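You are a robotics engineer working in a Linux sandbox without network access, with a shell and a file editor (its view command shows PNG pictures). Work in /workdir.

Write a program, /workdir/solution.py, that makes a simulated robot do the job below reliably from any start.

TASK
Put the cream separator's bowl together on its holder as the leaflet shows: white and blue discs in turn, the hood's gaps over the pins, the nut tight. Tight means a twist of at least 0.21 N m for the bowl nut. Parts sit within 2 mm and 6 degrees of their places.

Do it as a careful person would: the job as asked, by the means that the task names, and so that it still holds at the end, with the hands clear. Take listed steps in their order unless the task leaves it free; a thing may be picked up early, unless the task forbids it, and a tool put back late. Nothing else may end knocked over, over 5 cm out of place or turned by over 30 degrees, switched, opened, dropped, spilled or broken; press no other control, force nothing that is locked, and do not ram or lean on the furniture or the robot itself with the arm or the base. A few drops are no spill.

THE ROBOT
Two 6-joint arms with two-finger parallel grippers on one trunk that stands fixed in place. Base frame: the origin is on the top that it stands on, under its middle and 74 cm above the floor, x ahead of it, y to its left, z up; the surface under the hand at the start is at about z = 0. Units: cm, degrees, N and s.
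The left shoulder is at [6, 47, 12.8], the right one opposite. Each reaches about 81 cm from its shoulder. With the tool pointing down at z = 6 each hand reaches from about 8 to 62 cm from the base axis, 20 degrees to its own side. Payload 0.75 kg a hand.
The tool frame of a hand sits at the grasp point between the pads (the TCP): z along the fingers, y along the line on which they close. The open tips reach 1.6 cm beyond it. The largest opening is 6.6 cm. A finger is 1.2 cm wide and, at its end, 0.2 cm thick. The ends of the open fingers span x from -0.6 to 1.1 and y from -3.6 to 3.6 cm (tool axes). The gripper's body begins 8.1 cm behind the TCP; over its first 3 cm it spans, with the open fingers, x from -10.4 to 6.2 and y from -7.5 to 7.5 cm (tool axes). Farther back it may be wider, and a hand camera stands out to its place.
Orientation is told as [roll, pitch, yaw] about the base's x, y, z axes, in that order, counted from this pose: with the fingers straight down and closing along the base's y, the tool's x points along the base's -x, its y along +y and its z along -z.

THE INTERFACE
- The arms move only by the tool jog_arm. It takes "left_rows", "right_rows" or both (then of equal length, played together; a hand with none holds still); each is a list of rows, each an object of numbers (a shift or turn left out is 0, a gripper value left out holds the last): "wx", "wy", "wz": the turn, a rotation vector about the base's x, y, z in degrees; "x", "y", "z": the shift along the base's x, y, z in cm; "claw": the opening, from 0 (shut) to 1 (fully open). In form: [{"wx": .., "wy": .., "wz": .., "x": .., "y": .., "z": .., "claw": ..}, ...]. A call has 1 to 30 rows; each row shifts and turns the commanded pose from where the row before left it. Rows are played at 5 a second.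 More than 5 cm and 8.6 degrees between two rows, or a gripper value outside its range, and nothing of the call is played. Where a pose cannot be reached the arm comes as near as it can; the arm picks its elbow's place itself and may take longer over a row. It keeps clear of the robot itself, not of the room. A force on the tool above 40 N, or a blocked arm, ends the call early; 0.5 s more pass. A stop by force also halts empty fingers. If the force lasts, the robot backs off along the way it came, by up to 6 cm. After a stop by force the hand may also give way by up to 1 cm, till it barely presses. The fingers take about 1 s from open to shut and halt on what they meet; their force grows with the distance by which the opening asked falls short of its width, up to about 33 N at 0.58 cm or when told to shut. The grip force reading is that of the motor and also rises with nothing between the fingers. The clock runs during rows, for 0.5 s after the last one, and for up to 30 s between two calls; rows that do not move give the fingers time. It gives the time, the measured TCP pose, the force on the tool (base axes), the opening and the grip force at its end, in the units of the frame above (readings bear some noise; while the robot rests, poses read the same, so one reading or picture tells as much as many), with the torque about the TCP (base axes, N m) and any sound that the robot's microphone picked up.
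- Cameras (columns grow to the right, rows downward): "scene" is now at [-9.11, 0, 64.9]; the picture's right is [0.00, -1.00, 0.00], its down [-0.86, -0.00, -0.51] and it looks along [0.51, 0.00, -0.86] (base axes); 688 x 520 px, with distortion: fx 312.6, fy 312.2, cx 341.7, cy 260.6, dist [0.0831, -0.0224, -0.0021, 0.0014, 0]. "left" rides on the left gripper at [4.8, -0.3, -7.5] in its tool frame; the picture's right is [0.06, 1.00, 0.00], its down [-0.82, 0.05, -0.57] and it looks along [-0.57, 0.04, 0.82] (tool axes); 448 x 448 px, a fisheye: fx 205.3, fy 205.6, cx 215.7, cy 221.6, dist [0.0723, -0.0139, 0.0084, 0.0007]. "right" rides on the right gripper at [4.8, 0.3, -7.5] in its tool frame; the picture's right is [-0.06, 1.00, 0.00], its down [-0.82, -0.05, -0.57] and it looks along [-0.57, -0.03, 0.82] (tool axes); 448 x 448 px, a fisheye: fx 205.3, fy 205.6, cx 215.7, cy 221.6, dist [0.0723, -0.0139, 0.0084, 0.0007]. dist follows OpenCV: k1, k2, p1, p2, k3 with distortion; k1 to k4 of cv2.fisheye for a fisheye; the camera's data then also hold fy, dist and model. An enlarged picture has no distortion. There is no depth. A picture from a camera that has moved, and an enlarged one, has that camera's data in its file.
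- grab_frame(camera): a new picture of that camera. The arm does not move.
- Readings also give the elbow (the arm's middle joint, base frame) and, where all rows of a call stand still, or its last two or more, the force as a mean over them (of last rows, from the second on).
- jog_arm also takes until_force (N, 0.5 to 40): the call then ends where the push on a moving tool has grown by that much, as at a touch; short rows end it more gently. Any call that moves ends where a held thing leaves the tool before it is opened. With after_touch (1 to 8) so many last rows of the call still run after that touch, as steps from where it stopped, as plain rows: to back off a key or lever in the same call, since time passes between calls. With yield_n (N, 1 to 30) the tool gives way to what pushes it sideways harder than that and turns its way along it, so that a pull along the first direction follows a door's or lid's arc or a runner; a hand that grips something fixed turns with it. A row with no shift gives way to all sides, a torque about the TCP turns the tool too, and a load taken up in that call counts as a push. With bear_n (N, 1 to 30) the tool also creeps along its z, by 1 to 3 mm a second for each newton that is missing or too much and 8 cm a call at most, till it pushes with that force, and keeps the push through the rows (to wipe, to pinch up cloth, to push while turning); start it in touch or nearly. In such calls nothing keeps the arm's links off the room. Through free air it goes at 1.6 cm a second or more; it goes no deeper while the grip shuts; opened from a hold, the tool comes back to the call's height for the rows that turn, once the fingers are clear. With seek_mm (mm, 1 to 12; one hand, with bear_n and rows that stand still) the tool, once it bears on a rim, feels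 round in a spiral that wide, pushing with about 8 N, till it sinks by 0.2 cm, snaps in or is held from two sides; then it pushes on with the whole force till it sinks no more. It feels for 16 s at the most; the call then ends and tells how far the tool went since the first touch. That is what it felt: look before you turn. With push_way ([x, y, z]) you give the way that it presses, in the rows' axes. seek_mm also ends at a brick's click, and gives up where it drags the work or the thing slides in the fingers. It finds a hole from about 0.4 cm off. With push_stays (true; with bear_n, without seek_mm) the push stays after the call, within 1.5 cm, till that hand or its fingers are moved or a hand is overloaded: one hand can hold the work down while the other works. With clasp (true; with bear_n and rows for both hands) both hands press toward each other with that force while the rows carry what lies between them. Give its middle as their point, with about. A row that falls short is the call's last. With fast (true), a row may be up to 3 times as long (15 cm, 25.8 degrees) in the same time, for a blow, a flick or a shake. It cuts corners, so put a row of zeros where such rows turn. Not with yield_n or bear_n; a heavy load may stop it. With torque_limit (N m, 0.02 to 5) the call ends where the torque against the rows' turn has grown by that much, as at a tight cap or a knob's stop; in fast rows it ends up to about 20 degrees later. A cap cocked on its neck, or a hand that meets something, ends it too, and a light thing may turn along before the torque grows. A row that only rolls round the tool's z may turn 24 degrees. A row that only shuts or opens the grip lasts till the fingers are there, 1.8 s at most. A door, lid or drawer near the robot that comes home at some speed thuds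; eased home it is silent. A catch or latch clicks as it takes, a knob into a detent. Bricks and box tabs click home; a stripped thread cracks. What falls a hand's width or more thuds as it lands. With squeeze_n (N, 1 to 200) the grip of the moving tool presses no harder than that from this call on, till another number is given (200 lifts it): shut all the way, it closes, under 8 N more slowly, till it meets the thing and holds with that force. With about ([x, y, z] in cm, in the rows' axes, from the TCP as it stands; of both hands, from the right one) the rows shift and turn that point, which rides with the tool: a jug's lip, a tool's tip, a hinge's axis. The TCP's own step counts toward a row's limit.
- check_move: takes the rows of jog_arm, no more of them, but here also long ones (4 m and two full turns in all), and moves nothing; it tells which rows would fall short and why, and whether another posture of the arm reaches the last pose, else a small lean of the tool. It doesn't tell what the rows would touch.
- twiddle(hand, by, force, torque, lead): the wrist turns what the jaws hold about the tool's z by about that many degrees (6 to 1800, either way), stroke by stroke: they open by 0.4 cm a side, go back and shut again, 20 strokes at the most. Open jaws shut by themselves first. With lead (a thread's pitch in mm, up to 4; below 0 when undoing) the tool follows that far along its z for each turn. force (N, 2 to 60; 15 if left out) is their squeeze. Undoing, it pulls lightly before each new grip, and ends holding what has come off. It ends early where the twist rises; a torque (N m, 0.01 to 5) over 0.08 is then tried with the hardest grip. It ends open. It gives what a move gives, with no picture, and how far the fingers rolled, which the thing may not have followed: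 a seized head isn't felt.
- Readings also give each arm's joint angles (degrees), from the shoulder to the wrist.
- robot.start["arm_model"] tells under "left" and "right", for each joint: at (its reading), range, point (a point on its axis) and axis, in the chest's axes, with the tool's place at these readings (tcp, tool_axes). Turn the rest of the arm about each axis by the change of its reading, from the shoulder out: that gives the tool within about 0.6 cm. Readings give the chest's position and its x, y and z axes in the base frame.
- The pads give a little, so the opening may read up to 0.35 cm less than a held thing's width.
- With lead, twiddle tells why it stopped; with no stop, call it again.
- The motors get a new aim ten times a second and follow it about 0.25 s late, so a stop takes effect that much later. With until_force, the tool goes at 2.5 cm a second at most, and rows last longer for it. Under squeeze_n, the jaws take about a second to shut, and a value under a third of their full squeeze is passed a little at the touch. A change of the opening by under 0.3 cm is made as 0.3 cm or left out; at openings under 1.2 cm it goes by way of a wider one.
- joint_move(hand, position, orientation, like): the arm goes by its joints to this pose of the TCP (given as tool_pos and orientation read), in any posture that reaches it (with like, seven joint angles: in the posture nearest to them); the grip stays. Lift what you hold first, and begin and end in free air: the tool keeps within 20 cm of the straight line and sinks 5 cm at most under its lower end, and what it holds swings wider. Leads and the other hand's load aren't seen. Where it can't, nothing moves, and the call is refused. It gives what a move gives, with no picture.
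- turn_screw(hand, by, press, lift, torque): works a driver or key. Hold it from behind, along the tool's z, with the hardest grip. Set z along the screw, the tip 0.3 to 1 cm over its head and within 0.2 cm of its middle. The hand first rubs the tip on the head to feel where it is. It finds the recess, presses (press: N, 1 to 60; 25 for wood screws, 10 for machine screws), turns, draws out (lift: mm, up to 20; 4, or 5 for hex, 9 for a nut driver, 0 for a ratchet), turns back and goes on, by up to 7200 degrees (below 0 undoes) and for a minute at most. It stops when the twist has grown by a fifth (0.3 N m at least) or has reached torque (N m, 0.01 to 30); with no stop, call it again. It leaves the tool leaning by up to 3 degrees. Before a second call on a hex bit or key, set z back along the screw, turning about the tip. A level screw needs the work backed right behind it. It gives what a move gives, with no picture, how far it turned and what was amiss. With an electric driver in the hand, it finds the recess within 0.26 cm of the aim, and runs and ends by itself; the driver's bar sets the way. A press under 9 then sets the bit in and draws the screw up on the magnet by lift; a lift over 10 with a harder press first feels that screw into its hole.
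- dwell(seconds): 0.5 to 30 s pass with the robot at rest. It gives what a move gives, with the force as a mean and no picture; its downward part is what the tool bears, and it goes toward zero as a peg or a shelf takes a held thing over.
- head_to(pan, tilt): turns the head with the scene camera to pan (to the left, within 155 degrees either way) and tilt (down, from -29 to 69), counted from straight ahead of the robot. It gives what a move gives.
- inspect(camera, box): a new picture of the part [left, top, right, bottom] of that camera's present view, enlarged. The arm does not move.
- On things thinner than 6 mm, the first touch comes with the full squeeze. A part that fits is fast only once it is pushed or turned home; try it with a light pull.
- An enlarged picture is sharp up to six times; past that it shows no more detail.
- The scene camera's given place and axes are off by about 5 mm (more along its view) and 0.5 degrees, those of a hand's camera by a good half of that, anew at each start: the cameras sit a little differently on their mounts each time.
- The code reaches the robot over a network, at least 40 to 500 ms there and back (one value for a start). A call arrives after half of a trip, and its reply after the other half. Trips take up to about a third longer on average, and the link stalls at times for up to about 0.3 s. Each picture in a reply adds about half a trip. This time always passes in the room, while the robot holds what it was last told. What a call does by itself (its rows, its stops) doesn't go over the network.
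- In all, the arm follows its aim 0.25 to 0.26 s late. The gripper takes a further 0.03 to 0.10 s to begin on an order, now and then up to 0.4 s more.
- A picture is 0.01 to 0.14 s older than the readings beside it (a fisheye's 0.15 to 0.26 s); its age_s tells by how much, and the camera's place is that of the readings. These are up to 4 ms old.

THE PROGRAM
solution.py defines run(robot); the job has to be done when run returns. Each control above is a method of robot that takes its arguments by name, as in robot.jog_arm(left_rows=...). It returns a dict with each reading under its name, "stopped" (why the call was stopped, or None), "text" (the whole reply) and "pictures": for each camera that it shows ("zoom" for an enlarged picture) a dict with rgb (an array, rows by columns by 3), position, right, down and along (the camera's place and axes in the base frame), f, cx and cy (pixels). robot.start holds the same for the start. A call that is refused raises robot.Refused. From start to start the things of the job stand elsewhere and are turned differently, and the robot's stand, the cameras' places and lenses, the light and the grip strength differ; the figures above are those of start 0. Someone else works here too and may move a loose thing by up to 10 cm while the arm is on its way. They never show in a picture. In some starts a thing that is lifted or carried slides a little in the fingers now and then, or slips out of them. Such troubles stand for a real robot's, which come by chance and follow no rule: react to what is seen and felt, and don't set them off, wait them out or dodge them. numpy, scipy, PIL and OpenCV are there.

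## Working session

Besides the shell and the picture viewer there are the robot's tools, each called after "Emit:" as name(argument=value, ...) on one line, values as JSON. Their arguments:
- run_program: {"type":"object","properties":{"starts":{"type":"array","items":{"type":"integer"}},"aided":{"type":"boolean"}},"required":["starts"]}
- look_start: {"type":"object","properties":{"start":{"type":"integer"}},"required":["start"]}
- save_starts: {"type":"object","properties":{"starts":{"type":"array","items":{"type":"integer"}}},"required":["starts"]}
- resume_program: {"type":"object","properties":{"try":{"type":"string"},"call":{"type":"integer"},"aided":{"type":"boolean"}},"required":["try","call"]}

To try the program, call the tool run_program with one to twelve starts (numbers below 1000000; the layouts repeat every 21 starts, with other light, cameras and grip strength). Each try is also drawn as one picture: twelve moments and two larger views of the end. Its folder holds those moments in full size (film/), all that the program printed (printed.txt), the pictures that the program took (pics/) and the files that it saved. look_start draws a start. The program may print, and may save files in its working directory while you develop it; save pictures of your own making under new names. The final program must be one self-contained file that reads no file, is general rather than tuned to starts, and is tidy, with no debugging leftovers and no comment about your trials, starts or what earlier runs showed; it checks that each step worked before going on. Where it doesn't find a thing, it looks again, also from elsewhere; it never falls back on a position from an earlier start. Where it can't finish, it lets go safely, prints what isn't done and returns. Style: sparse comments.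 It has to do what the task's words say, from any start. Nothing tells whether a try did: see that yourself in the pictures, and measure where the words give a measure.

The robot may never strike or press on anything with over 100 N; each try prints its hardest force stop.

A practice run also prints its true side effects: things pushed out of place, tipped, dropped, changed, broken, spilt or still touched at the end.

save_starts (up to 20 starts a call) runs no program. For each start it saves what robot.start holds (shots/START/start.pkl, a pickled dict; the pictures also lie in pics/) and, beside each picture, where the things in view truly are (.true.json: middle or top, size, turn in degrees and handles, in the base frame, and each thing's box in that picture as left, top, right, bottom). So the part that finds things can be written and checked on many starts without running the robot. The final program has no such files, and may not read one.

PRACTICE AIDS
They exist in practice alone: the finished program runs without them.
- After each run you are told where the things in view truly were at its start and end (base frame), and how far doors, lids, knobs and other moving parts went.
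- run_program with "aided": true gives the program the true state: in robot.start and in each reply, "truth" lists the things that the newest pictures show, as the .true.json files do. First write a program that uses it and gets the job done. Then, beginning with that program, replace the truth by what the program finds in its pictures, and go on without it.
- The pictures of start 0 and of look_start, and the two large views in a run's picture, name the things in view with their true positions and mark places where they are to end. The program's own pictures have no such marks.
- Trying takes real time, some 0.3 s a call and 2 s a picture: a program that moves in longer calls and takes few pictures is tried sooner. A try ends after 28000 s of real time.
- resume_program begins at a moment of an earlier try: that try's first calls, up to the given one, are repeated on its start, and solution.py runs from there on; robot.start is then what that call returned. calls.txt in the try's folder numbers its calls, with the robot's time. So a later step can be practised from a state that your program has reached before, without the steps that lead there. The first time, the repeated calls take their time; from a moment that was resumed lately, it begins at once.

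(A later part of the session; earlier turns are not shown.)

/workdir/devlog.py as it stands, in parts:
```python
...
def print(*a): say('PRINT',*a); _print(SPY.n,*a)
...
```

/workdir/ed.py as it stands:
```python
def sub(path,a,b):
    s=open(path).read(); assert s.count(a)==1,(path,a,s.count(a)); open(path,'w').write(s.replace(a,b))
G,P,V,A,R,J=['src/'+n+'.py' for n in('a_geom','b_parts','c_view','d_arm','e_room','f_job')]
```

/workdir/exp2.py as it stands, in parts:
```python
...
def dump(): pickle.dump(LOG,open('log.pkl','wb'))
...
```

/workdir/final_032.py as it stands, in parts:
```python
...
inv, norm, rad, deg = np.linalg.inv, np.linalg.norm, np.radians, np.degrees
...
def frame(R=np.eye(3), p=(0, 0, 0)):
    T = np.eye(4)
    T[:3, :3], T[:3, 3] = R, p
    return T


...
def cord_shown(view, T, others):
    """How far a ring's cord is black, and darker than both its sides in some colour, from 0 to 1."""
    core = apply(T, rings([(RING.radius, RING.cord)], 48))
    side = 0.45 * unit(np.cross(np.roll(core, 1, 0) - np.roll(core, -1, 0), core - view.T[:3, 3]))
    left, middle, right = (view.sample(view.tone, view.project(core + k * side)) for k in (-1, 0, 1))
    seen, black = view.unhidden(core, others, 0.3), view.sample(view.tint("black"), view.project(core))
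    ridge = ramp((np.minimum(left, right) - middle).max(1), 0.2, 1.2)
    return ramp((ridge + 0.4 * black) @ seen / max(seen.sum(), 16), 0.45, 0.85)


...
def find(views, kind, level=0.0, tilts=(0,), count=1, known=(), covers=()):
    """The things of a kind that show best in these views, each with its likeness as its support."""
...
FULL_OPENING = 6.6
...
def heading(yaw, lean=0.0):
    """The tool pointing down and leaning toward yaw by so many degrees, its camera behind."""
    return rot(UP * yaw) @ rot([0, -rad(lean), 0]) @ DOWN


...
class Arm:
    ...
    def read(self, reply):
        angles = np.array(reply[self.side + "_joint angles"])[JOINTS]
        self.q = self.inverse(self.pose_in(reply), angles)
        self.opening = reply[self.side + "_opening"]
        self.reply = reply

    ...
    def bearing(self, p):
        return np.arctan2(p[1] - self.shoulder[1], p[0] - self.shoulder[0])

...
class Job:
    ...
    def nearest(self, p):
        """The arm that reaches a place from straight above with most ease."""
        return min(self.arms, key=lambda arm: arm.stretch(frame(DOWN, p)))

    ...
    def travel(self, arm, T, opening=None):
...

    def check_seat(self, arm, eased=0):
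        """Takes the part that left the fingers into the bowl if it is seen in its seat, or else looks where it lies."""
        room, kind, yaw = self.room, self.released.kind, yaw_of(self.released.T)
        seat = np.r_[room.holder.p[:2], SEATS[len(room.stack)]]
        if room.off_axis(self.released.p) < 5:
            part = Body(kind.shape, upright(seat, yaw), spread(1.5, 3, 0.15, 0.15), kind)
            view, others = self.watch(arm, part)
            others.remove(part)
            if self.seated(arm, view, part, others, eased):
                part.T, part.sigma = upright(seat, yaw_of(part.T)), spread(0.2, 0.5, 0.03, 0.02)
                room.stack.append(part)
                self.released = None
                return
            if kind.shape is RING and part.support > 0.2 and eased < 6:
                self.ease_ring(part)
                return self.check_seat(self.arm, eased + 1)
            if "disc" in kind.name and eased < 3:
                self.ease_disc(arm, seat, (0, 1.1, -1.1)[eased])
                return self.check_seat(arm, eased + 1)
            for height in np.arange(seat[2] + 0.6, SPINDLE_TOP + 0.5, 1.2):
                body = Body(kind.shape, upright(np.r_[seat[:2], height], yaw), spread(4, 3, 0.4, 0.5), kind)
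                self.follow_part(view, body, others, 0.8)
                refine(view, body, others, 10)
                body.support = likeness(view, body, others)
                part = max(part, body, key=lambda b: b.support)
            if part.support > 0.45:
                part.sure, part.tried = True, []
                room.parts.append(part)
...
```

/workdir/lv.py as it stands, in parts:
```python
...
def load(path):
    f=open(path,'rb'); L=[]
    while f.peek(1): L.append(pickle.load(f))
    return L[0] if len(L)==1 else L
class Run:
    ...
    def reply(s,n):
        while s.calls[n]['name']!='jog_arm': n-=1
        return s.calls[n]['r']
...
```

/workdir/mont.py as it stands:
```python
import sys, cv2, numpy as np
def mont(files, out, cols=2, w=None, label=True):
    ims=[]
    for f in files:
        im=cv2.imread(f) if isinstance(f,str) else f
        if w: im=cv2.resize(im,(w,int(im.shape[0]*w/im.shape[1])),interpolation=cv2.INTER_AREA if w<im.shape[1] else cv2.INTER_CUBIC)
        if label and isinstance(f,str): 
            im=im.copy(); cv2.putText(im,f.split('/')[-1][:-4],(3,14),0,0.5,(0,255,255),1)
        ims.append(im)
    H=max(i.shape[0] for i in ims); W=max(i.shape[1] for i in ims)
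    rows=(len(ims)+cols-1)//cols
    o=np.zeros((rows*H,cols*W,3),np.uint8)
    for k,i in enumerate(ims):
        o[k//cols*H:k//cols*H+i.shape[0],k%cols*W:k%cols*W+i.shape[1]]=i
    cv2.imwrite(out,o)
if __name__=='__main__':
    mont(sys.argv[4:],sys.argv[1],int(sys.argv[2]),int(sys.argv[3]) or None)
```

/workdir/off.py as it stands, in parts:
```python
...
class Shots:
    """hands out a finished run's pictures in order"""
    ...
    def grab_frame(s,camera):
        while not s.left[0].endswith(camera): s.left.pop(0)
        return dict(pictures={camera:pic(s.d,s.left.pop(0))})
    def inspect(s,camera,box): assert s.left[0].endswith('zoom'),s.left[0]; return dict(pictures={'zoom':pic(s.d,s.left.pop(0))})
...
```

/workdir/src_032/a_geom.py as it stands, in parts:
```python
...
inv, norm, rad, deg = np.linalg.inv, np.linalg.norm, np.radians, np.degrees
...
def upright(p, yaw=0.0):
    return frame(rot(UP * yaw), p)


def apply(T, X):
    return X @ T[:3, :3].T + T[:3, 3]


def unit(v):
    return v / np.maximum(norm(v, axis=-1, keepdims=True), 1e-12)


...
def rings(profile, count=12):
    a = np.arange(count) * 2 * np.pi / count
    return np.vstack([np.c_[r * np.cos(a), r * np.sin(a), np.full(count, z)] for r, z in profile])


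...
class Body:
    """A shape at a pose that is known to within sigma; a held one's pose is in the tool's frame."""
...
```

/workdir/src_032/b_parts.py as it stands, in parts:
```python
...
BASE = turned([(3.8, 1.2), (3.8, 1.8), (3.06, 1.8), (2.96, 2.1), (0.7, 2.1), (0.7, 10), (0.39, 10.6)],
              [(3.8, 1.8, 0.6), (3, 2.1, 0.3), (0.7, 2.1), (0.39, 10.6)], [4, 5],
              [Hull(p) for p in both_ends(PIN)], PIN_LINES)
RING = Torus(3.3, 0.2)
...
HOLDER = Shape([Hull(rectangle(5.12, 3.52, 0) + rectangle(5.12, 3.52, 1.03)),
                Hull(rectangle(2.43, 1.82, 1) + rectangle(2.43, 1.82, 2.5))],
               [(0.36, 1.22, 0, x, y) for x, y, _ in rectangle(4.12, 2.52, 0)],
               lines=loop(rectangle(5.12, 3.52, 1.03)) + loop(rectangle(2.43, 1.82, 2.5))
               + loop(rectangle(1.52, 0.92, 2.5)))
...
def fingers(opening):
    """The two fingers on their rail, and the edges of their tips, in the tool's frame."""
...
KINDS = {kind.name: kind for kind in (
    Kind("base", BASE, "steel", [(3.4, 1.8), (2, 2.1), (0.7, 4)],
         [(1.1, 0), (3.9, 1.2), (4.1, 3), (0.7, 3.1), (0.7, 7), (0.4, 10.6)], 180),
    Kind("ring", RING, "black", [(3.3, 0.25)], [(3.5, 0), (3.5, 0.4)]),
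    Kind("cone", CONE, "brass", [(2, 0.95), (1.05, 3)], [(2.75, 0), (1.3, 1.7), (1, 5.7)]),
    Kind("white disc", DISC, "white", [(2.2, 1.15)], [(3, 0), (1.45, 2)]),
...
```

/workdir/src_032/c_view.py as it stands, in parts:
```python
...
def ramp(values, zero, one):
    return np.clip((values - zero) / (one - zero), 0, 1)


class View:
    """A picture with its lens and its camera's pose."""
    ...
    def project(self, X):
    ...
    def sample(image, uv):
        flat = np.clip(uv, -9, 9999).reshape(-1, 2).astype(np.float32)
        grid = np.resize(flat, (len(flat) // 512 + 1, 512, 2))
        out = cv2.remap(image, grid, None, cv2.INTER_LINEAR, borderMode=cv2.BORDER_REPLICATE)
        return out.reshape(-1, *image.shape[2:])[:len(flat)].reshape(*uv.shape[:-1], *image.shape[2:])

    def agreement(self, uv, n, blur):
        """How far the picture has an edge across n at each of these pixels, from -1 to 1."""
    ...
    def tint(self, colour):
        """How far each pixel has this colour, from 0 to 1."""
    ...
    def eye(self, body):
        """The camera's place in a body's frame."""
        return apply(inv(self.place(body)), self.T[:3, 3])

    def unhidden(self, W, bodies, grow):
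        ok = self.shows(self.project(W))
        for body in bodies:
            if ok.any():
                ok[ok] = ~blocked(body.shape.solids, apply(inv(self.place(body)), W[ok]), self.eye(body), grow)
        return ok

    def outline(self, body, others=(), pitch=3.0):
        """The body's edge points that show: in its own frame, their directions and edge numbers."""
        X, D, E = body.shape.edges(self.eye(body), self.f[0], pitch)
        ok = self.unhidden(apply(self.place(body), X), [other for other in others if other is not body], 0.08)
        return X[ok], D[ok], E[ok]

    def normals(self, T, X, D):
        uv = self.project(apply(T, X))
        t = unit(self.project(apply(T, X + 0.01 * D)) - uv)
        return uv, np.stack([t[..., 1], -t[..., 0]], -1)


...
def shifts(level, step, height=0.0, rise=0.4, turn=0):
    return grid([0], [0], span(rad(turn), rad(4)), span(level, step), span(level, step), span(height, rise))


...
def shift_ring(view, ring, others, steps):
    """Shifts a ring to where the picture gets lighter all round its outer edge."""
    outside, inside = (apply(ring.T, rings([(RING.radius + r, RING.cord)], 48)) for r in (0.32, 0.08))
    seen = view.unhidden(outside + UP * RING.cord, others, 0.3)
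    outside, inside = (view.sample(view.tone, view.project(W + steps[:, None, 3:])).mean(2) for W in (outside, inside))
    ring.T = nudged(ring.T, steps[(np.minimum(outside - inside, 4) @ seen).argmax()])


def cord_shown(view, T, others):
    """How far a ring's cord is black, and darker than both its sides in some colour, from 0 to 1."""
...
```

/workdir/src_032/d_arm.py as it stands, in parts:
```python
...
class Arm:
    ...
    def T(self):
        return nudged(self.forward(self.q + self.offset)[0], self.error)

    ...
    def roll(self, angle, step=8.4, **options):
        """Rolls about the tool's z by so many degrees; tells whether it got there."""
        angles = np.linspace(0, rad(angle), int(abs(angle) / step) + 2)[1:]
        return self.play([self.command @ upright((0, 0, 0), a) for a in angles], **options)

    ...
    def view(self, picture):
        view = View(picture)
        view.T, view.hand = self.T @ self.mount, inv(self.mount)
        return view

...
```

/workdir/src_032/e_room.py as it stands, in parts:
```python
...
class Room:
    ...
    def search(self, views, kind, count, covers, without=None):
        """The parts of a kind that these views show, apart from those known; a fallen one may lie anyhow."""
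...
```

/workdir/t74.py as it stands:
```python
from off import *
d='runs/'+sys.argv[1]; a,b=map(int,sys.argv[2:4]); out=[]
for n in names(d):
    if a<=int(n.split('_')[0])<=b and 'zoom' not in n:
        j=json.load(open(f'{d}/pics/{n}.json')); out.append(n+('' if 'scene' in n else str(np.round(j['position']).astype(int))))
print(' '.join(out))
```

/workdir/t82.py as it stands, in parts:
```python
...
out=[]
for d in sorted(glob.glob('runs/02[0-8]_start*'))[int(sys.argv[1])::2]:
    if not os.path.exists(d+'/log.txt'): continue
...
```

View /workdir/pics/a.png

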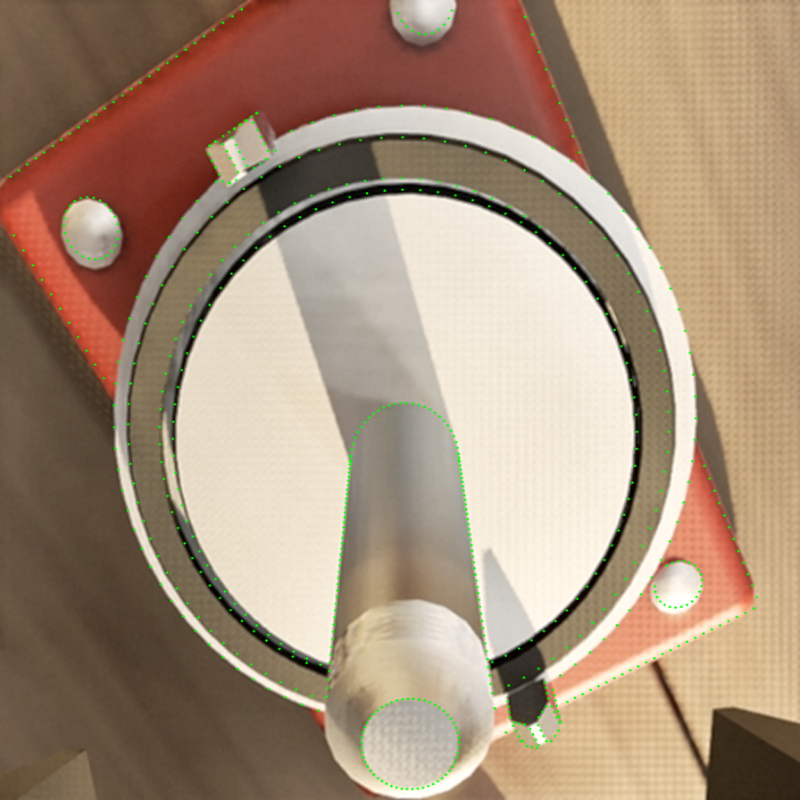

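```bash
cd /workdir && grep -l "ridge\|cord_shown" *.py | tr '\n' ' '; sed -n 70,130p devlog.py | grep -n "seated" | cut -c1-250; grep -h "seated" runs/028_start324/log.txt | head -3 | cut -c1-250; cat t62.py; cat t64.py | head -40
```

```text
final_026.py final_032.py solution.py t35.py t42.py t43.py t48.py t49.py t50.py t76.py t88.py 19:    if part.shape is RING: say('ring seated',r,(part.p-s.room.holder.p)[:2],f'L {part.support:.2f}',*(['true',(tr['sealing ring']-tr['bowl base'])[:2],tr['sealing ring'][2]] if 'sealing ring' in tr and 'bowl base' in tr else []))
20:    else: say('seated',r,tell(part,part.T),'sup',[l for l in LOG if l['tag']=='fit'][-1]['bodies'][0][3])
21:around(Job,'seated',_rs)
51 115s seated True base s0.64 L0.64 [ 21.57 -10.19   1.37] y-92 t0.1 true [21.5, -10.0, 6.7] err [ 0.06 -0.19 -0.03] y-91 t0 sup 0.7146974063400576
82 181s ring seated True [-0.05  0.01] L 0.81 true [-0.1  0. ] 3.4
108 236s seated True cone s0.66 L0.66 [ 21.59 -10.19   3.45] y-45 t0.5 true [21.5, -9.9, 6.4] err [ 0.11 -0.27 -0.1 ] y-133 t0 sup 0.7551020408163265
from lv import *
R=Run(sys.argv[1])
for n in range(int(sys.argv[2]),int(sys.argv[3])+1):
    c=R.calls[n]; r=c['r']; k=c['k']; side='left' if 'left_rows' in k or k.get('camera')=='left' else 'right'
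    rows=k.get(side+'_rows') or []
    print(n,c['name'],len(rows),np.round([sum(x.get(a,0) for x in rows) for a in 'xyz'],2),{a:b for a,b in k.items() if 'rows' not in a},r.get('t'),r.get(side+'_tool_pos'),r.get(side+'_orientation'),r.get(side+'_opening'),r.get(side+'_finger_force'),r.get(side+'_wrist_force'),r.get('stopped') and r['stopped'][:60])
    if r.get('pictures'): print('    ',[(t['name'],t['centre'],t['tilt']) for t in r.get('truth') or [] if np.hypot(t['centre'][0]-float(sys.argv[4]),t['centre'][1]-float(sys.argv[5]))<5])
from dev import *
D=pickle.load(open('cal.pkl','rb'))
def mkarm(d):
    a=Arm.__new__(Arm); a.__dict__.update(d['arm']); return a
def reg(a,q,T,sj,sp,sr):
    o=np.zeros(6); w=1/np.r_[[rad(sr)]*3,[sp]*3]
    for _ in range(12):
        F,J=a.forward(q+o); J=J*w[:,None]
        o=o+np.linalg.solve(J.T@J+np.eye(6)/sj**2,J.T@(w*gap(T,F))-o/sj**2)
    return o
for name,args in (('exact',None),('2,.3,.3',(2,.3,.3)),('2,.15,.2',(2,.15,.2)),('1,.3,.2',(1,.3,.2)),('1,.15,.1',(1,.15,.1))):
    EW=[];EG=[];rows=[]
    for d in D:
        a=mkarm(d); q,T=d['cal']; o0=a.inverse(T,q)-q; o=o0 if args is None else reg(a,q,T,*args)
        ew=[norm(gap(Tw,a.forward(qw+o)[0])[3:]) for qw,Tw in d['W']]
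        eg=[norm(apply(a.forward(qg+o)[0]@inv(a.forward(qg+o0)[0]),p+e)-p-d['shift']) for qg,p,e in d['G']]
        EW+=ew; EG+=eg; rows.append((d['run'],d['side'],norm(a.wrist(T)),o,max(ew,default=0),max(eg,default=0)))
    print(name,'watch',np.percentile(EW,[50,90,99,100]),'sight',np.percentile(EG,[50,90,99,100]))
    for r in rows:
        if r[2]>55.5 and name in('exact','2,.3,.3'): print('   ',r[0],r[1],round(r[2],1),r[3],round(r[4],2),round(r[5],2))
```

```bash
cd /workdir && export OMP_NUM_THREADS=1 && cat t76.py; cat > t89.py <<'E'
from lv import *
out=[]
for d in sorted(glob.glob('runs/02[0-8]_start*'))[int(sys.argv[1])::2]:
    if not os.path.exists(d+'/log.txt'): continue
    ns=[(int(l.split()[0]),'ring seated' in l,l.strip()) for l in open(d+'/log.txt') if 'ring seated' in l or ' seated True base' in l]
    if not ns: continue
    R=Run(d[5:])
    for n,ring,line in ns:
        if R.calls[n]['name']!='inspect' or n not in R.fits: continue
        f=R.fits[n][-1]; side=R.calls[n]['k']['camera']; B={b[0]:b[1] for g in R.fits[n-1]+R.fits[n] for b in g['bodies']}
        out.append(dict(run=d[5:],n=n,ring=ring,line=line,pic=R.calls[n]['r']['pictures']['zoom'],cam=f['cam'],hand=f['hand'],holder=B['holder'],base=B['base'],opening=R.reply(n)[side+'_opening']))
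pickle.dump(out,open(f'rs{sys.argv[1]}.pkl','wb')); print(len(out),sum(o['ring'] for o in out))
E
timeout 500 python3 t89.py 0 & timeout 500 python3 t89.py 1; wait
cat > t90.py <<'E'
from dev import *
import dev
O=pickle.load(open('rs0.pkl','rb'))+pickle.load(open('rs1.pkl','rb'))
def cord2(view,T,others,ds=(.32,.45)):
    core=apply(T,rings([(3.3,.2)],48)); side=unit(np.cross(np.roll(core,1,0)-np.roll(core,-1,0),core-view.T[:3,3]))
    left,right=(np.max([view.sample(view.tone,view.project(core+k*d*side)) for d in ds],0) for k in(-1,1)); middle=view.sample(view.tone,view.project(core))
    seen,black=view.unhidden(core,others,.3),view.sample(view.tint('black'),view.project(core))
    ridge=ramp((np.minimum(left,right)-middle).max(1),.2,1.2)
    return ramp((ridge+.4*black)@seen/max(seen.sum(),16),.45,.85)
res=[]
for o in O:
    v=View(dict(o['pic'],rgb=cv2.imdecode(o['pic']['rgb'],1))); v.T=o['cam']; v.hand=o['hand']
    others=[Body(HOLDER,o['holder']),Body(BASE,o['base']),Body(fingers(o['opening'])[0],np.eye(4),held=True)]
    ring=Body(RING,upright(np.r_[o['holder'][:2,3],3.2]),kind=KINDS['ring'])
    shift_ring(v,ring,others,shifts(2.4,.1)); shift_ring(v,ring,others,shifts(.12,.02))
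    X,D,_=v.outline(ring,others); e=v.agreement(*v.normals(ring.T,X,D),0).mean()
    res.append((o['ring'],norm((ring.p-o['base'][:3,3])[:2]),e,e*cord_shown(v,ring.T,others),e*cord2(v,ring.T,others)))
    if o['ring'] and min(res[-1][3:])<.5 or not o['ring'] and max(res[-1][3:])>.12: print(o['run'],np.array(res[-1]),o['line'][:90])
r=np.array(res)
for k in(1,0): print(k,(r[:,0]==k).sum()); print(np.percentile(r[r[:,0]==k,1:],[0,5,25,50,75,95,100],axis=0).T)
E
python3 t90.py
```

```text
from off import *
import dev
S=Shots('026_start20'); j=Job(S); r=j.room; r.survey(0); L,Rr=j.arms
j.travel=lambda arm,T: pose_at(S,arm,'017_right'); fm=Arm.find_mount; Arm.find_mount=lambda s,r=None:0
j.calibrate(Rr); ring=[b for b in r.parts if b.shape is RING][0]; ims=[]
for n,reach in(('135_right',2.5),('141_right',.8),('515_right',2.5),('521_right',.8)):
    pose_at(S,Rr,n); Rr.opening=4.4; v=Rr.picture(); ring.sigma=spread(2,3,.6,.5); c=[Rr.cover()]
    s=j.follow_part(v,ring,c,reach); X,D,_=v.outline(ring,c); print(n,s,ring.p,ring.support,'edges',v.agreement(*v.normals(ring.T,X,D),0).mean(),'cord',cord_shown(v,ring.T,c)); ims.append(draw(v,[ring],c,z=3,gamma=.6,crop=(ring.p,300)))
mont(ims,'pics/a.png',2)
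54 29
52 26
020_start69 [1.   0.11 0.32 0.32 0.32] 139 345s ring seated True [-0.07 -0.09] L 0.32 true [-0.1 -0.2] 3.5
021_start58 [1.   0.16 0.42 0.42 0.42] 84 148s ring seated False [-0.09 -0.12] L 0.43 true [-0.2 -0.1] 3.6
022_start94 [1.   0.41 0.39 0.39 0.39] 87 184s ring seated False [-0.33 -0.2 ] L 0.40 true [-0.3  0. ] 3.6
028_start229 [1.   0.13 0.34 0.34 0.34] 84 154s ring seated True [-0.1  -0.08] L 0.33 true [-0.1 -0.1] 3.5
1 55
[[0.   0.02 0.07 0.1  0.12 0.14 0.41]
 [0.32 0.41 0.76 0.8  0.83 0.87 0.92]
 [0.32 0.41 0.76 0.79 0.83 0.87 0.92]
 [0.32 0.41 0.76 0.8  0.83 0.87 0.92]]
0 51
[[ 0.44  0.8   2.02  2.41  2.77  3.11  3.22]
 [-0.07 -0.03  0.01  0.07  0.15  0.22  0.27]
 [ 0.    0.    0.    0.    0.    0.01  0.02]
 [ 0.    0.    0.    0.    0.    0.01  0.03]]
```

```bash
cd /workdir && export OMP_NUM_THREADS=1 && python3 - <<'E'
from ed import *
sub(V,"""    side = 0.45 * unit(np.cross(np.roll(core, 1, 0) - np.roll(core, -1, 0), core - view.T[:3, 3]))
    left, middle, right = (view.sample(view.tone, view.project(core + k * side)) for k in (-1, 0, 1))
    seen, black = view.unhidden(core, others, 0.3), view.sample(view.tint("black"), view.project(core))
    ridge = ramp((np.minimum(left, right) - middle).max(1), 0.2, 1.2)
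""","""    side = unit(np.cross(np.roll(core, 1, 0) - np.roll(core, -1, 0), core - view.T[:3, 3]))
    tones = np.array([view.sample(view.tone, view.project(core + k * side)) for k in (-0.45, -0.32, 0, 0.32, 0.45)])
    seen, black = view.unhidden(core, others, 0.3), view.sample(view.tint("black"), view.project(core))
    ridge = ramp((np.minimum(tones[:2].max(0), tones[3:].max(0)) - tones[2]).max(1), 0.2, 1.2)
""")
sub(J,"""    def check_seat(self, arm, eased=0):
""","""    def check_seat(self, arm, eased=0, turns=(70, -70)):
""")
sub(J,"""                return self.check_seat(self.arm, eased + 1)
""","""                return self.check_seat(self.arm, eased + 1, turns)
""")
sub(J,"""                return self.check_seat(arm, eased + 1)
""","""                return self.check_seat(arm, eased + 1, turns)
            if turns:
                arm = self.nearest(seat)
                self.travel(arm, frame(heading(arm.bearing(seat) + rad(turns[0])), (*seat[:2], 16)), FULL_OPENING)
                return self.check_seat(arm, eased, turns[1:])
""")
E
python3 t88.py | tail -1
cat > t91.py <<'E'
from off import *
import dev
ns={}; exec(open('final_032.py').read(),ns); old=ns['cord_shown']; new=cord_shown
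runs={}
for d in sorted(glob.glob('runs/0[123][0-9]_start*')):
    run=d[5:]; n=int(run.split('start')[1])
    if int(run[:3]) in(16,17,20,22,25,26,28,29,32) and os.path.exists(f'shots/{n}/start.pkl'): runs.setdefault(n,run)
res=[]
for n,run in list(runs.items())[int(sys.argv[1])::2]:
    S=Shots(run); S.grab_frame('scene'); views=[View(S.inspect(0,0)['pictures']['zoom']) for _ in range(6)]; row=[]
    for f in(old,new):
        dev.cord_shown=f; F=find(views,KINDS['ring'],1.3,(0,),3); row+=[b.support for b in F[:2]]+[0]*(2-len(F[:2]))
    res.append(row)
print(np.percentile(res,[0,5,50,95,100],axis=0).T)
E
timeout 500 python3 t91.py 0 & timeout 500 python3 t91.py 1; wait
```

```text
True 0.8091421192985849 0.0825819744356625
[[0.69 0.76 0.84 0.9  0.9 ]
 [0.   0.   0.11 0.38 0.49]
 [0.69 0.76 0.84 0.9  0.9 ]
 [0.   0.   0.11 0.38 0.51]]
[[0.63 0.69 0.84 0.88 0.9 ]
 [0.   0.   0.18 0.44 0.52]
 [0.66 0.69 0.84 0.88 0.9 ]
 [0.   0.   0.18 0.46 0.56]]
```

```bash
cd /workdir && cat runs/02[5-9]_start*/printed.txt runs/03*_start*/printed.txt | grep -v "^$" | sed 's/^[0-9]* //; s/row [0-9]*/row N/' | cut -c1-110 | sort | uniq -c | sort -rn | head -40; python3 - <<'E'
import re,glob,numpy as np,collections
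H=collections.defaultdict(list)
for f in glob.glob('runs/02[5-8]_start*/log.txt'):
    for l in open(f):
        m=re.search(r'\| held (.*?) s([\d.]+)',l)
        if m: H['held '+m[1]].append((float(m[2]),f[5:-8],l.split()[0]))
        m=re.search(r"picked [\d.]+ \('(.*?) s([\d.]+)",l)
        if m: H['picked '+m[1]].append((float(m[2]),f[5:-8],l.split()[0]))
        m=re.search(r'sight ([\d.]+) (.*?) s[\d.]+ L([\d.]+)',l)
        if m: H['sight '+m[1]+' '+m[2]].append((float(m[3]),f[5:-8],l.split()[0]))
        m=re.search(r'seated True (.*?) s([\d.]+)',l)
        if m: H['seated '+m[1]].append((float(m[2]),f[5:-8],l.split()[0]))
for k in sorted(H):
    v=sorted(H[k]); print(k,len(v),np.percentile([x[0] for x in v],[1,5,50]).round(2),v[:3])
E
```

```text
     21 Setback: there is no room to set the base down
     17 Setback: no blue disc is to be seen
     15 Setback: the fingers do not come round the blue disc
     13 Setback: the ring is not where it was seen
     13 Setback: the left arm fell short of its aim
     11 Setback: the ring lies out of reach
      6 Setback: the nut lies out of reach
      4 Setback: the right arm was stopped: stopped in row N (right hand): the held thing left the tool; the commanded
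      4 Setback: the blue disc does not go down to its seat
      4 Setback: no nut is to be seen
      3 Setback: the nut is not where it was seen
      3 Setback: the hood is not in its seat
      3 Setback: the fingers missed the ring
      2 Setback: the right arm was stopped: stopped in row N (right hand): the force on the tool passed its limit at 4
      2 Setback: the left hand's camera does not make out the holder
      2 Setback: the left arm was stopped: stopped in row N (left hand): the held thing left the tool; the commanded p
      1 end: 799 calls 1462s cpu 163
      1 end: 779 calls 1450s cpu 157
      1 end: 755 calls 1407s cpu 378
      1 end: 728 calls 1112s cpu 160
      1 end: 706 calls 1072s cpu 94
      1 end: 701 calls 1087s cpu 111
      1 end: 700 calls 1215s cpu 137
      1 end: 698 calls 1036s cpu 89
      1 end: 691 calls 1110s cpu 109
      1 end: 676 calls 1076s cpu 108
      1 end: 672 calls 1158s cpu 107
      1 end: 671 calls 1081s cpu 105
      1 end: 666 calls 1010s cpu 104
      1 end: 665 calls 1008s cpu 88
      1 end: 652 calls 1146s cpu 112
      1 end: 650 calls 1083s cpu 90
      1 end: 646 calls 1128s cpu 87
      1 end: 643 calls 1050s cpu 86
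      1 end: 633 calls 1090s cpu 105
      1 end: 629 calls 983s cpu 83
      1 end: 625 calls 1038s cpu 101
      1 end: 598 calls 928s cpu 83
      1 end: 592 calls 953s cpu 82
      1 end: 1022 calls 1072s cpu 454
held base 84 [0.58 0.59 0.66] [(0.57, '025_start93', '38'), (0.58, '025_start91', '45'), (0.58, '028_start332', '49')]
held blue disc 655 [0.7  0.73 0.81] [(0.64, '025_start86', '370'), (0.67, '028_start228', '190'), (0.68, '025_start86', '317')]
held cone 79 [0.72 0.76 0.82] [(0.66, '028_start229', '118'), (0.74, '028_start20', '182'), (0.76, '025_start86', '105')]
held hood 190 [0.69 0.71 0.8 ] [(0.67, '025_start97', '505'), (0.68, '025_start97', '493'), (0.69, '028_start322', '471')]
held nut 82 [0.72 0.73 0.86] [(0.72, '025_start93', '529'), (0.72, '025_start97', '556'), (0.73, '025_start86', '509')]
held ring 146 [0.76 0.79 0.9 ] [(0.75, '028_start330', '107'), (0.76, '025_start115', '84'), (0.76, '025_start86', '87')]
held top disc 76 [0.7  0.74 0.79] [(0.68, '028_start228', '457'), (0.71, '025_start97', '458'), (0.72, '025_start121', '393')]
held white disc 800 [0.62 0.67 0.75] [(0.51, '028_start20', '278'), (0.57, '028_start318', '154'), (0.59, '025_start97', '140')]
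picked base 25 [0.13 0.55 0.71] [(0.0, '028_start221', '61'), (0.54, '025_start115', '42'), (0.6, '025_start93', '34')]
picked blue disc 92 [0.73 0.78 0.86] [(0.72, '028_start228', '383'), (0.73, '028_start20', '228'), (0.73, '028_start332', '151')]
picked cone 23 [0.79 0.8  0.84] [(0.79, '025_start97', '99'), (0.8, '028_start330', '126'), (0.81, '028_start332', '96')]
picked hood 25 [0.18 0.75 0.78] [(0.0, '025_start87', '462'), (0.75, '025_start105', '501'), (0.75, '028_start229', '490')]
picked nut 25 [0.18 0.78 0.98] [(0.0, '028_start324', '535'), (0.76, '028_start324', '619'), (0.85, '025_start97', '548')]
picked ring 23 [0.81 0.83 0.93] [(0.8, '028_start20', '139'), (0.83, '028_start228', '98'), (0.87, '025_start93', '63')]
picked top disc 23 [0.7  0.72 0.81] [(0.69, '028_start228', '451'), (0.72, '025_start97', '451'), (0.73, '025_start99', '453')]
picked white disc 115 [0.63 0.69 0.78] [(0.56, '028_start20', '405'), (0.63, '028_start20', '333'), (0.65, '028_start324', '405')]
seated base 23 [0.51 0.56 0.65] [(0.5, '025_start115', '56'), (0.55, '028_start330', '60'), (0.6, '025_start116', '76')]
seated blue disc 92 [0.76 0.78 0.84] [(0.75, '028_start317', '387'), (0.76, '028_start229', '330'), (0.76, '028_start332', '302')]
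seated cone 23 [0.58 0.63 0.74] [(0.57, '028_start317', '128'), (0.63, '025_start93', '109'), (0.66, '028_start324', '108')]
seated hood 23 [0.71 0.72 0.79] [(0.71, '028_start324', '490'), (0.72, '028_start322', '483'), (0.74, '025_start105', '521')]
seated nut 23 [0.76 0.77 0.83] [(0.76, '028_start332', '476'), (0.77, '028_start228', '579'), (0.81, '025_start121', '462')]
seated top disc 23 [0.65 0.66 0.74] [(0.65, '025_start93', '438'), (0.66, '028_start324', '444'), (0.68, '025_start97', '462')]
seated white disc 115 [0.8  0.87 0.93] [(0.77, '028_start330', '433'), (0.8, '028_start330', '373'), (0.81, '025_start115', '353')]
sight 0.8 base 25 [0.6  0.65 0.69] [(0.59, '028_start332', '34'), (0.65, '025_start91', '30'), (0.65, '025_start93', '28')]
sight 0.8 blue disc 92 [0.68 0.7  0.76] [(0.67, '028_start20', '372'), (0.68, '025_start121', '266'), (0.68, '028_start228', '182')]
sight 0.8 cone 23 [0.75 0.76 0.82] [(0.75, '025_start91', '93'), (0.76, '028_start332', '93'), (0.78, '025_start87', '100')]
sight 0.8 hood 25 [0.67 0.69 0.77] [(0.67, '028_start322', '452'), (0.68, '025_start97', '474'), (0.71, '025_start121', '407')]
sight 0.8 nut 26 [0.19 0.75 0.84] [(0.0, '028_start228', '511'), (0.75, '028_start317', '478'), (0.75, '028_start332', '456')]
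sight 0.8 ring 23 [0.51 0.68 0.79] [(0.46, '028_start20', '134'), (0.67, '025_start97', '63'), (0.72, '028_start317', '60')]
sight 0.8 top disc 23 [0.74 0.78 0.82] [(0.73, '028_start332', '393'), (0.78, '025_start97', '447'), (0.78, '028_start317', '419')]
sight 0.8 white disc 115 [0.71 0.73 0.78] [(0.68, '028_start332', '311'), (0.71, '025_start86', '121'), (0.71, '028_start324', '337')]
sight 2.5 base 31 [0.47 0.61 0.68] [(0.41, '028_start221', '35'), (0.61, '025_start115', '24'), (0.61, '025_start93', '24')]
sight 2.5 blue disc 99 [0.83 0.83 0.9 ] [(0.82, '025_start116', '279'), (0.83, '025_start115', '292'), (0.83, '025_start91', '287')]
sight 2.5 cone 24 [0.17 0.72 0.78] [(0.0, '028_start20', '163'), (0.72, '025_start99', '114'), (0.74, '028_start228', '123')]
sight 2.5 hood 28 [0.22 0.54 0.8 ] [(0.13, '025_start87', '512'), (0.46, '025_start89', '499'), (0.68, '025_start97', '467')]
sight 2.5 nut 35 [0.7  0.78 0.9 ] [(0.67, '028_start228', '546'), (0.77, '028_start228', '535'), (0.78, '025_start115', '498')]
sight 2.5 ring 28 [0.53 0.63 0.8 ] [(0.51, '028_start20', '129'), (0.59, '028_start228', '89'), (0.7, '025_start121', '57')]
sight 2.5 top disc 23 [0.76 0.78 0.82] [(0.76, '025_start97', '443'), (0.78, '028_start228', '439'), (0.79, '025_start121', '379')]
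sight 2.5 white disc 115 [0.87 0.89 0.94] [(0.86, '028_start330', '278'), (0.87, '028_start228', '341'), (0.87, '028_start324', '394')]
```

```bash
cd /workdir && python3 t74.py 032_start527 490 640 | sed 's/  */ /g; s/\[ /[/g' | fold -w 220;  python3 t74.py 032_start537 60 900 | sed 's/  */ /g; s/\[ /[/g' | fold -w 220
```

```text
493_right[34 -28 13] 498_right[34 -28 17] 501_right[27 -12 26] 504_right[27 -13 19] 505_right[27 -13 19] 509_right[27 -13 18] 511_right[27 -12 17] 513_right[27 -12 19] 518_right[27 -12 18] 520_right[27 -12 19] 522_right[
27 -12 19] 525_right[27 -12 19] 527_right[27 -12 17] 531_right[27 -12 20] 536_right[37 -47 12] 544_right[37 -48 7] 551_scene 560_right[36 -39 14] 566_right[36 -40 10] 570_right[36 -40 13] 573_right[24 -9 22] 577_right[24
 -9 22] 580_right[24 -9 21] 584_right[24 -9 22] 587_right[31 -5 24] 593_right[31 -5 21] 597_right[31 -5 21] 601_right[31 -5 21] 611_right[31 -4 21] 614_right[31 -4 21] 618_right[31 -3 21] 620_right[31 -3 21] 630_right[31
 -3 21] 640_right[31 -4 21]
062_left[29 2 19] 066_left[28 2 20] 069_left[28 2 20] 072_left[28 2 20] 077_left[28 1 19] 079_left[28 1 20] 086_left[28 1 20] 089_left[28 1 20] 095_left[28 1 20] 101_left[28 2 20] 106_left[28 1 18] 110_left[28 1 21] 117_
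right[23 -51 15] 122_right[22 -51 10] 128_right[22 -51 14] 132_right[24 -9 23] 134_right[24 -9 22] 136_right[24 -9 14] 137_right[24 -9 14] 143_right[24 -9 14] 145_right[24 -9 14] 147_right[24 -9 13] 152_right[24 -9 22] 1
57_right[30 -8 14] 167_right[29 -8 22] 172_right[35 -11 15] 179_right[35 -10 11] 185_right[35 -11 14] 188_right[23 -11 24] 190_right[23 -11 23] 195_right[23 -11 23] 198_right[23 -11 23] 201_right[23 -11 14] 203_right[23 
-10 23] 206_right[23 -11 23] 208_right[23 -11 14] 213_right[23 -11 20] 216_right[19 -23 13] 220_right[19 -22 9] 226_right[19 -22 13] 228_right[23 -11 20] 230_right[23 -11 19] 232_right[23 -11 15] 233_right[23 -11 15] 236
_right[22 -11 15] 239_right[22 -10 13] 241_right[22 -11 11] 245_right[22 -11 20] 248_right[27 -22 13] 255_right[27 -22 9] 260_right[27 -22 13] 262_right[23 -11 20] 265_right[23 -11 20] 267_right[23 -11 15] 268_right[23 -
11 15] 271_right[23 -11 15] 273_right[23 -11 13] 275_right[23 -11 12] 279_right[23 -11 20] 283_right[18 -31 13] 287_right[18 -31 9] 292_right[18 -31 13] 295_right[23 -11 20] 297_right[23 -11 19] 299_right[23 -11 15] 300_
right[23 -11 15] 302_right[23 -11 15] 304_right[23 -11 13] 306_right[23 -11 12] 310_right[23 -11 20] 314_right[16 -39 13] 321_right[16 -38 9] 326_right[17 -38 13] 328_right[23 -11 20] 331_right[23 -11 20] 333_right[23 -1
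1 15] 334_right[23 -11 15] 337_right[23 -11 15] 339_right[23 -11 15] 341_right[23 -11 13] 343_right[23 -11 12] 347_right[23 -11 20] 351_right[18 3 13] 356_right[17 4 9] 362_right[18 4 13] 364_right[23 -11 20] 366_right[2
3 -11 19] 368_right[23 -11 15] 369_right[23 -11 15] 375_right[22 -11 14] 377_right[23 -11 14] 382_right[22 -11 14] 384_right[22 -11 13] 386_right[23 -11 12] 390_right[23 -11 20] 396_left[20 24 13] 402_left[20 24 9] 408_l
eft[20 24 13] 411_left[24 2 20] 414_left[24 2 19] 416_left[24 1 15] 417_left[24 1 15] 422_left[24 2 15] 424_left[24 2 15] 426_left[24 2 13] 428_left[24 2 13] 432_left[24 2 20] 436_left[28 14 13] 441_left[28 14 9] 446_lef
t[28 14 13] 448_left[24 2 20] 450_left[24 2 19] 452_left[24 2 14] 453_left[24 2 14] 457_left[24 2 14] 460_left[24 2 13] 462_left[24 2 13] 466_left[24 2 20] 469_left[20 34 13] 474_left[20 33 9] 480_left[20 33 13] 483_left
[24 2 20] 485_left[24 2 19] 487_left[24 2 15] 488_left[24 2 15] 493_left[24 2 15] 497_left[24 2 15] 499_left[24 2 13] 503_left[24 2 20] 506_left[28 23 13] 514_left[28 23 9] 517_left[28 23 12] 519_left[24 2 20] 521_left[2
4 2 19] 523_left[24 2 14] 524_left[24 2 14] 529_left[24 2 14] 531_left[24 2 13] 535_left[24 2 20] 541_right[26 -30 14] 545_right[26 -30 11] 550_right[26 -30 15] 552_right[23 -11 23] 557_right[23 -11 22] 562_right[23 -11 
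22] 567_right[23 -11 22] 569_right[23 -11 17] 573_right[23 -11 20] 577_right[34 -57 17] 585_right[34 -58 13] 589_right[34 -58 17] 594_right[20 -7 27] 598_right[20 -8 25] 600_right[20 -8 18] 601_right[20 -8 18] 607_right[
20 -7 19] 610_right[20 -8 19] 615_right[20 -8 19] 617_right[20 -7 19] 619_right[20 -7 17] 623_right[20 -7 20] 628_right[38 -14 15] 634_right[37 -14 9] 638_right[37 -14 13] 641_right[24 -9 23] 647_right[24 -9 22] 650_righ
t[24 -9 22] 652_right[24 -9 22] 654_right[24 -9 21] 658_right[24 -9 22] 661_right[31 -5 25] 668_right[31 -5 22] 672_right[31 -5 21] 676_right[31 -5 21] 685_right[31 -3 21] 691_right[31 -3 21] 700_right[31 -3 21] 705_righ
t[31 -3 21] 709_right[31 -3 21] 719_right[31 -4 21] 724_right[31 -3 21] 733_right[31 -4 21] 737_right[31 -3 21] 747_right[31 -4 21] 752_right[31 -4 21] 756_right[31 -3 21] 760_right[31 -3 21] 769_right[31 -4 21] 774_righ
t[31 -3 21] 783_right[31 -4 21] 788_right[31 -3 21] 795_right[22 -7 21] 800_right[23 -7 20] 802_right[23 -7 20]
```

```bash
cd /workdir && python3 t74.py 032_start537 25 112; ls runs/032_start537/pics | grep png | sort -n | sed -n 18,50p | tr '\n' ' '; python3 - <<'E'
import cv2,numpy as np,glob,json,os
d='runs/032_start537/pics/'
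ns=[n for n in sorted(os.listdir(d),key=lambda s:int(s.split('_')[0])) if n.endswith('left.png') and 50<=int(n.split('_')[0])<=110][:12]
ims=[]
for n in ns:
    im=cv2.imread(d+n); j=json.load(open(d+n[:-3]+'json')); cv2.putText(im,n[:3]+str(np.round(j['position'],1)),(5,440),0,.6,(0,255,0),2); ims.append(im)
while len(ims)<12: ims.append(ims[0]*0)
cv2.imwrite('pics/a.png',np.vstack([np.hstack(ims[k:k+4]) for k in(0,4,8)]))
E
```

```text
028_left[25  1 19] 029_left[25  1 19] 035_left[37 40 20] 042_left[37 39 13] 050_left[37 39 16] 055_left[28  2 18] 062_left[29  2 19] 066_left[28  2 20] 069_left[28  2 20] 072_left[28  2 20] 077_left[28  1 19] 079_left[28  1 20] 086_left[28  1 20] 089_left[28  1 20] 095_left[28  1 20] 101_left[28  2 20] 106_left[28  1 18] 110_left[28  1 21]
035_left.png 036_zoom.png 042_left.png 050_left.png 051_zoom.png 055_left.png 056_zoom.png 062_left.png 066_left.png 069_left.png 072_left.png 077_left.png 079_left.png 080_zoom.png 086_left.png 089_left.png 095_left.png 101_left.png 106_left.png 110_left.png 111_zoom.png 117_right.png 122_right.png 128_right.png 132_right.png 134_right.png 136_right.png 137_right.png 143_right.png 145_right.png 147_right.png 152_right.png 153_zoom.png 
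```

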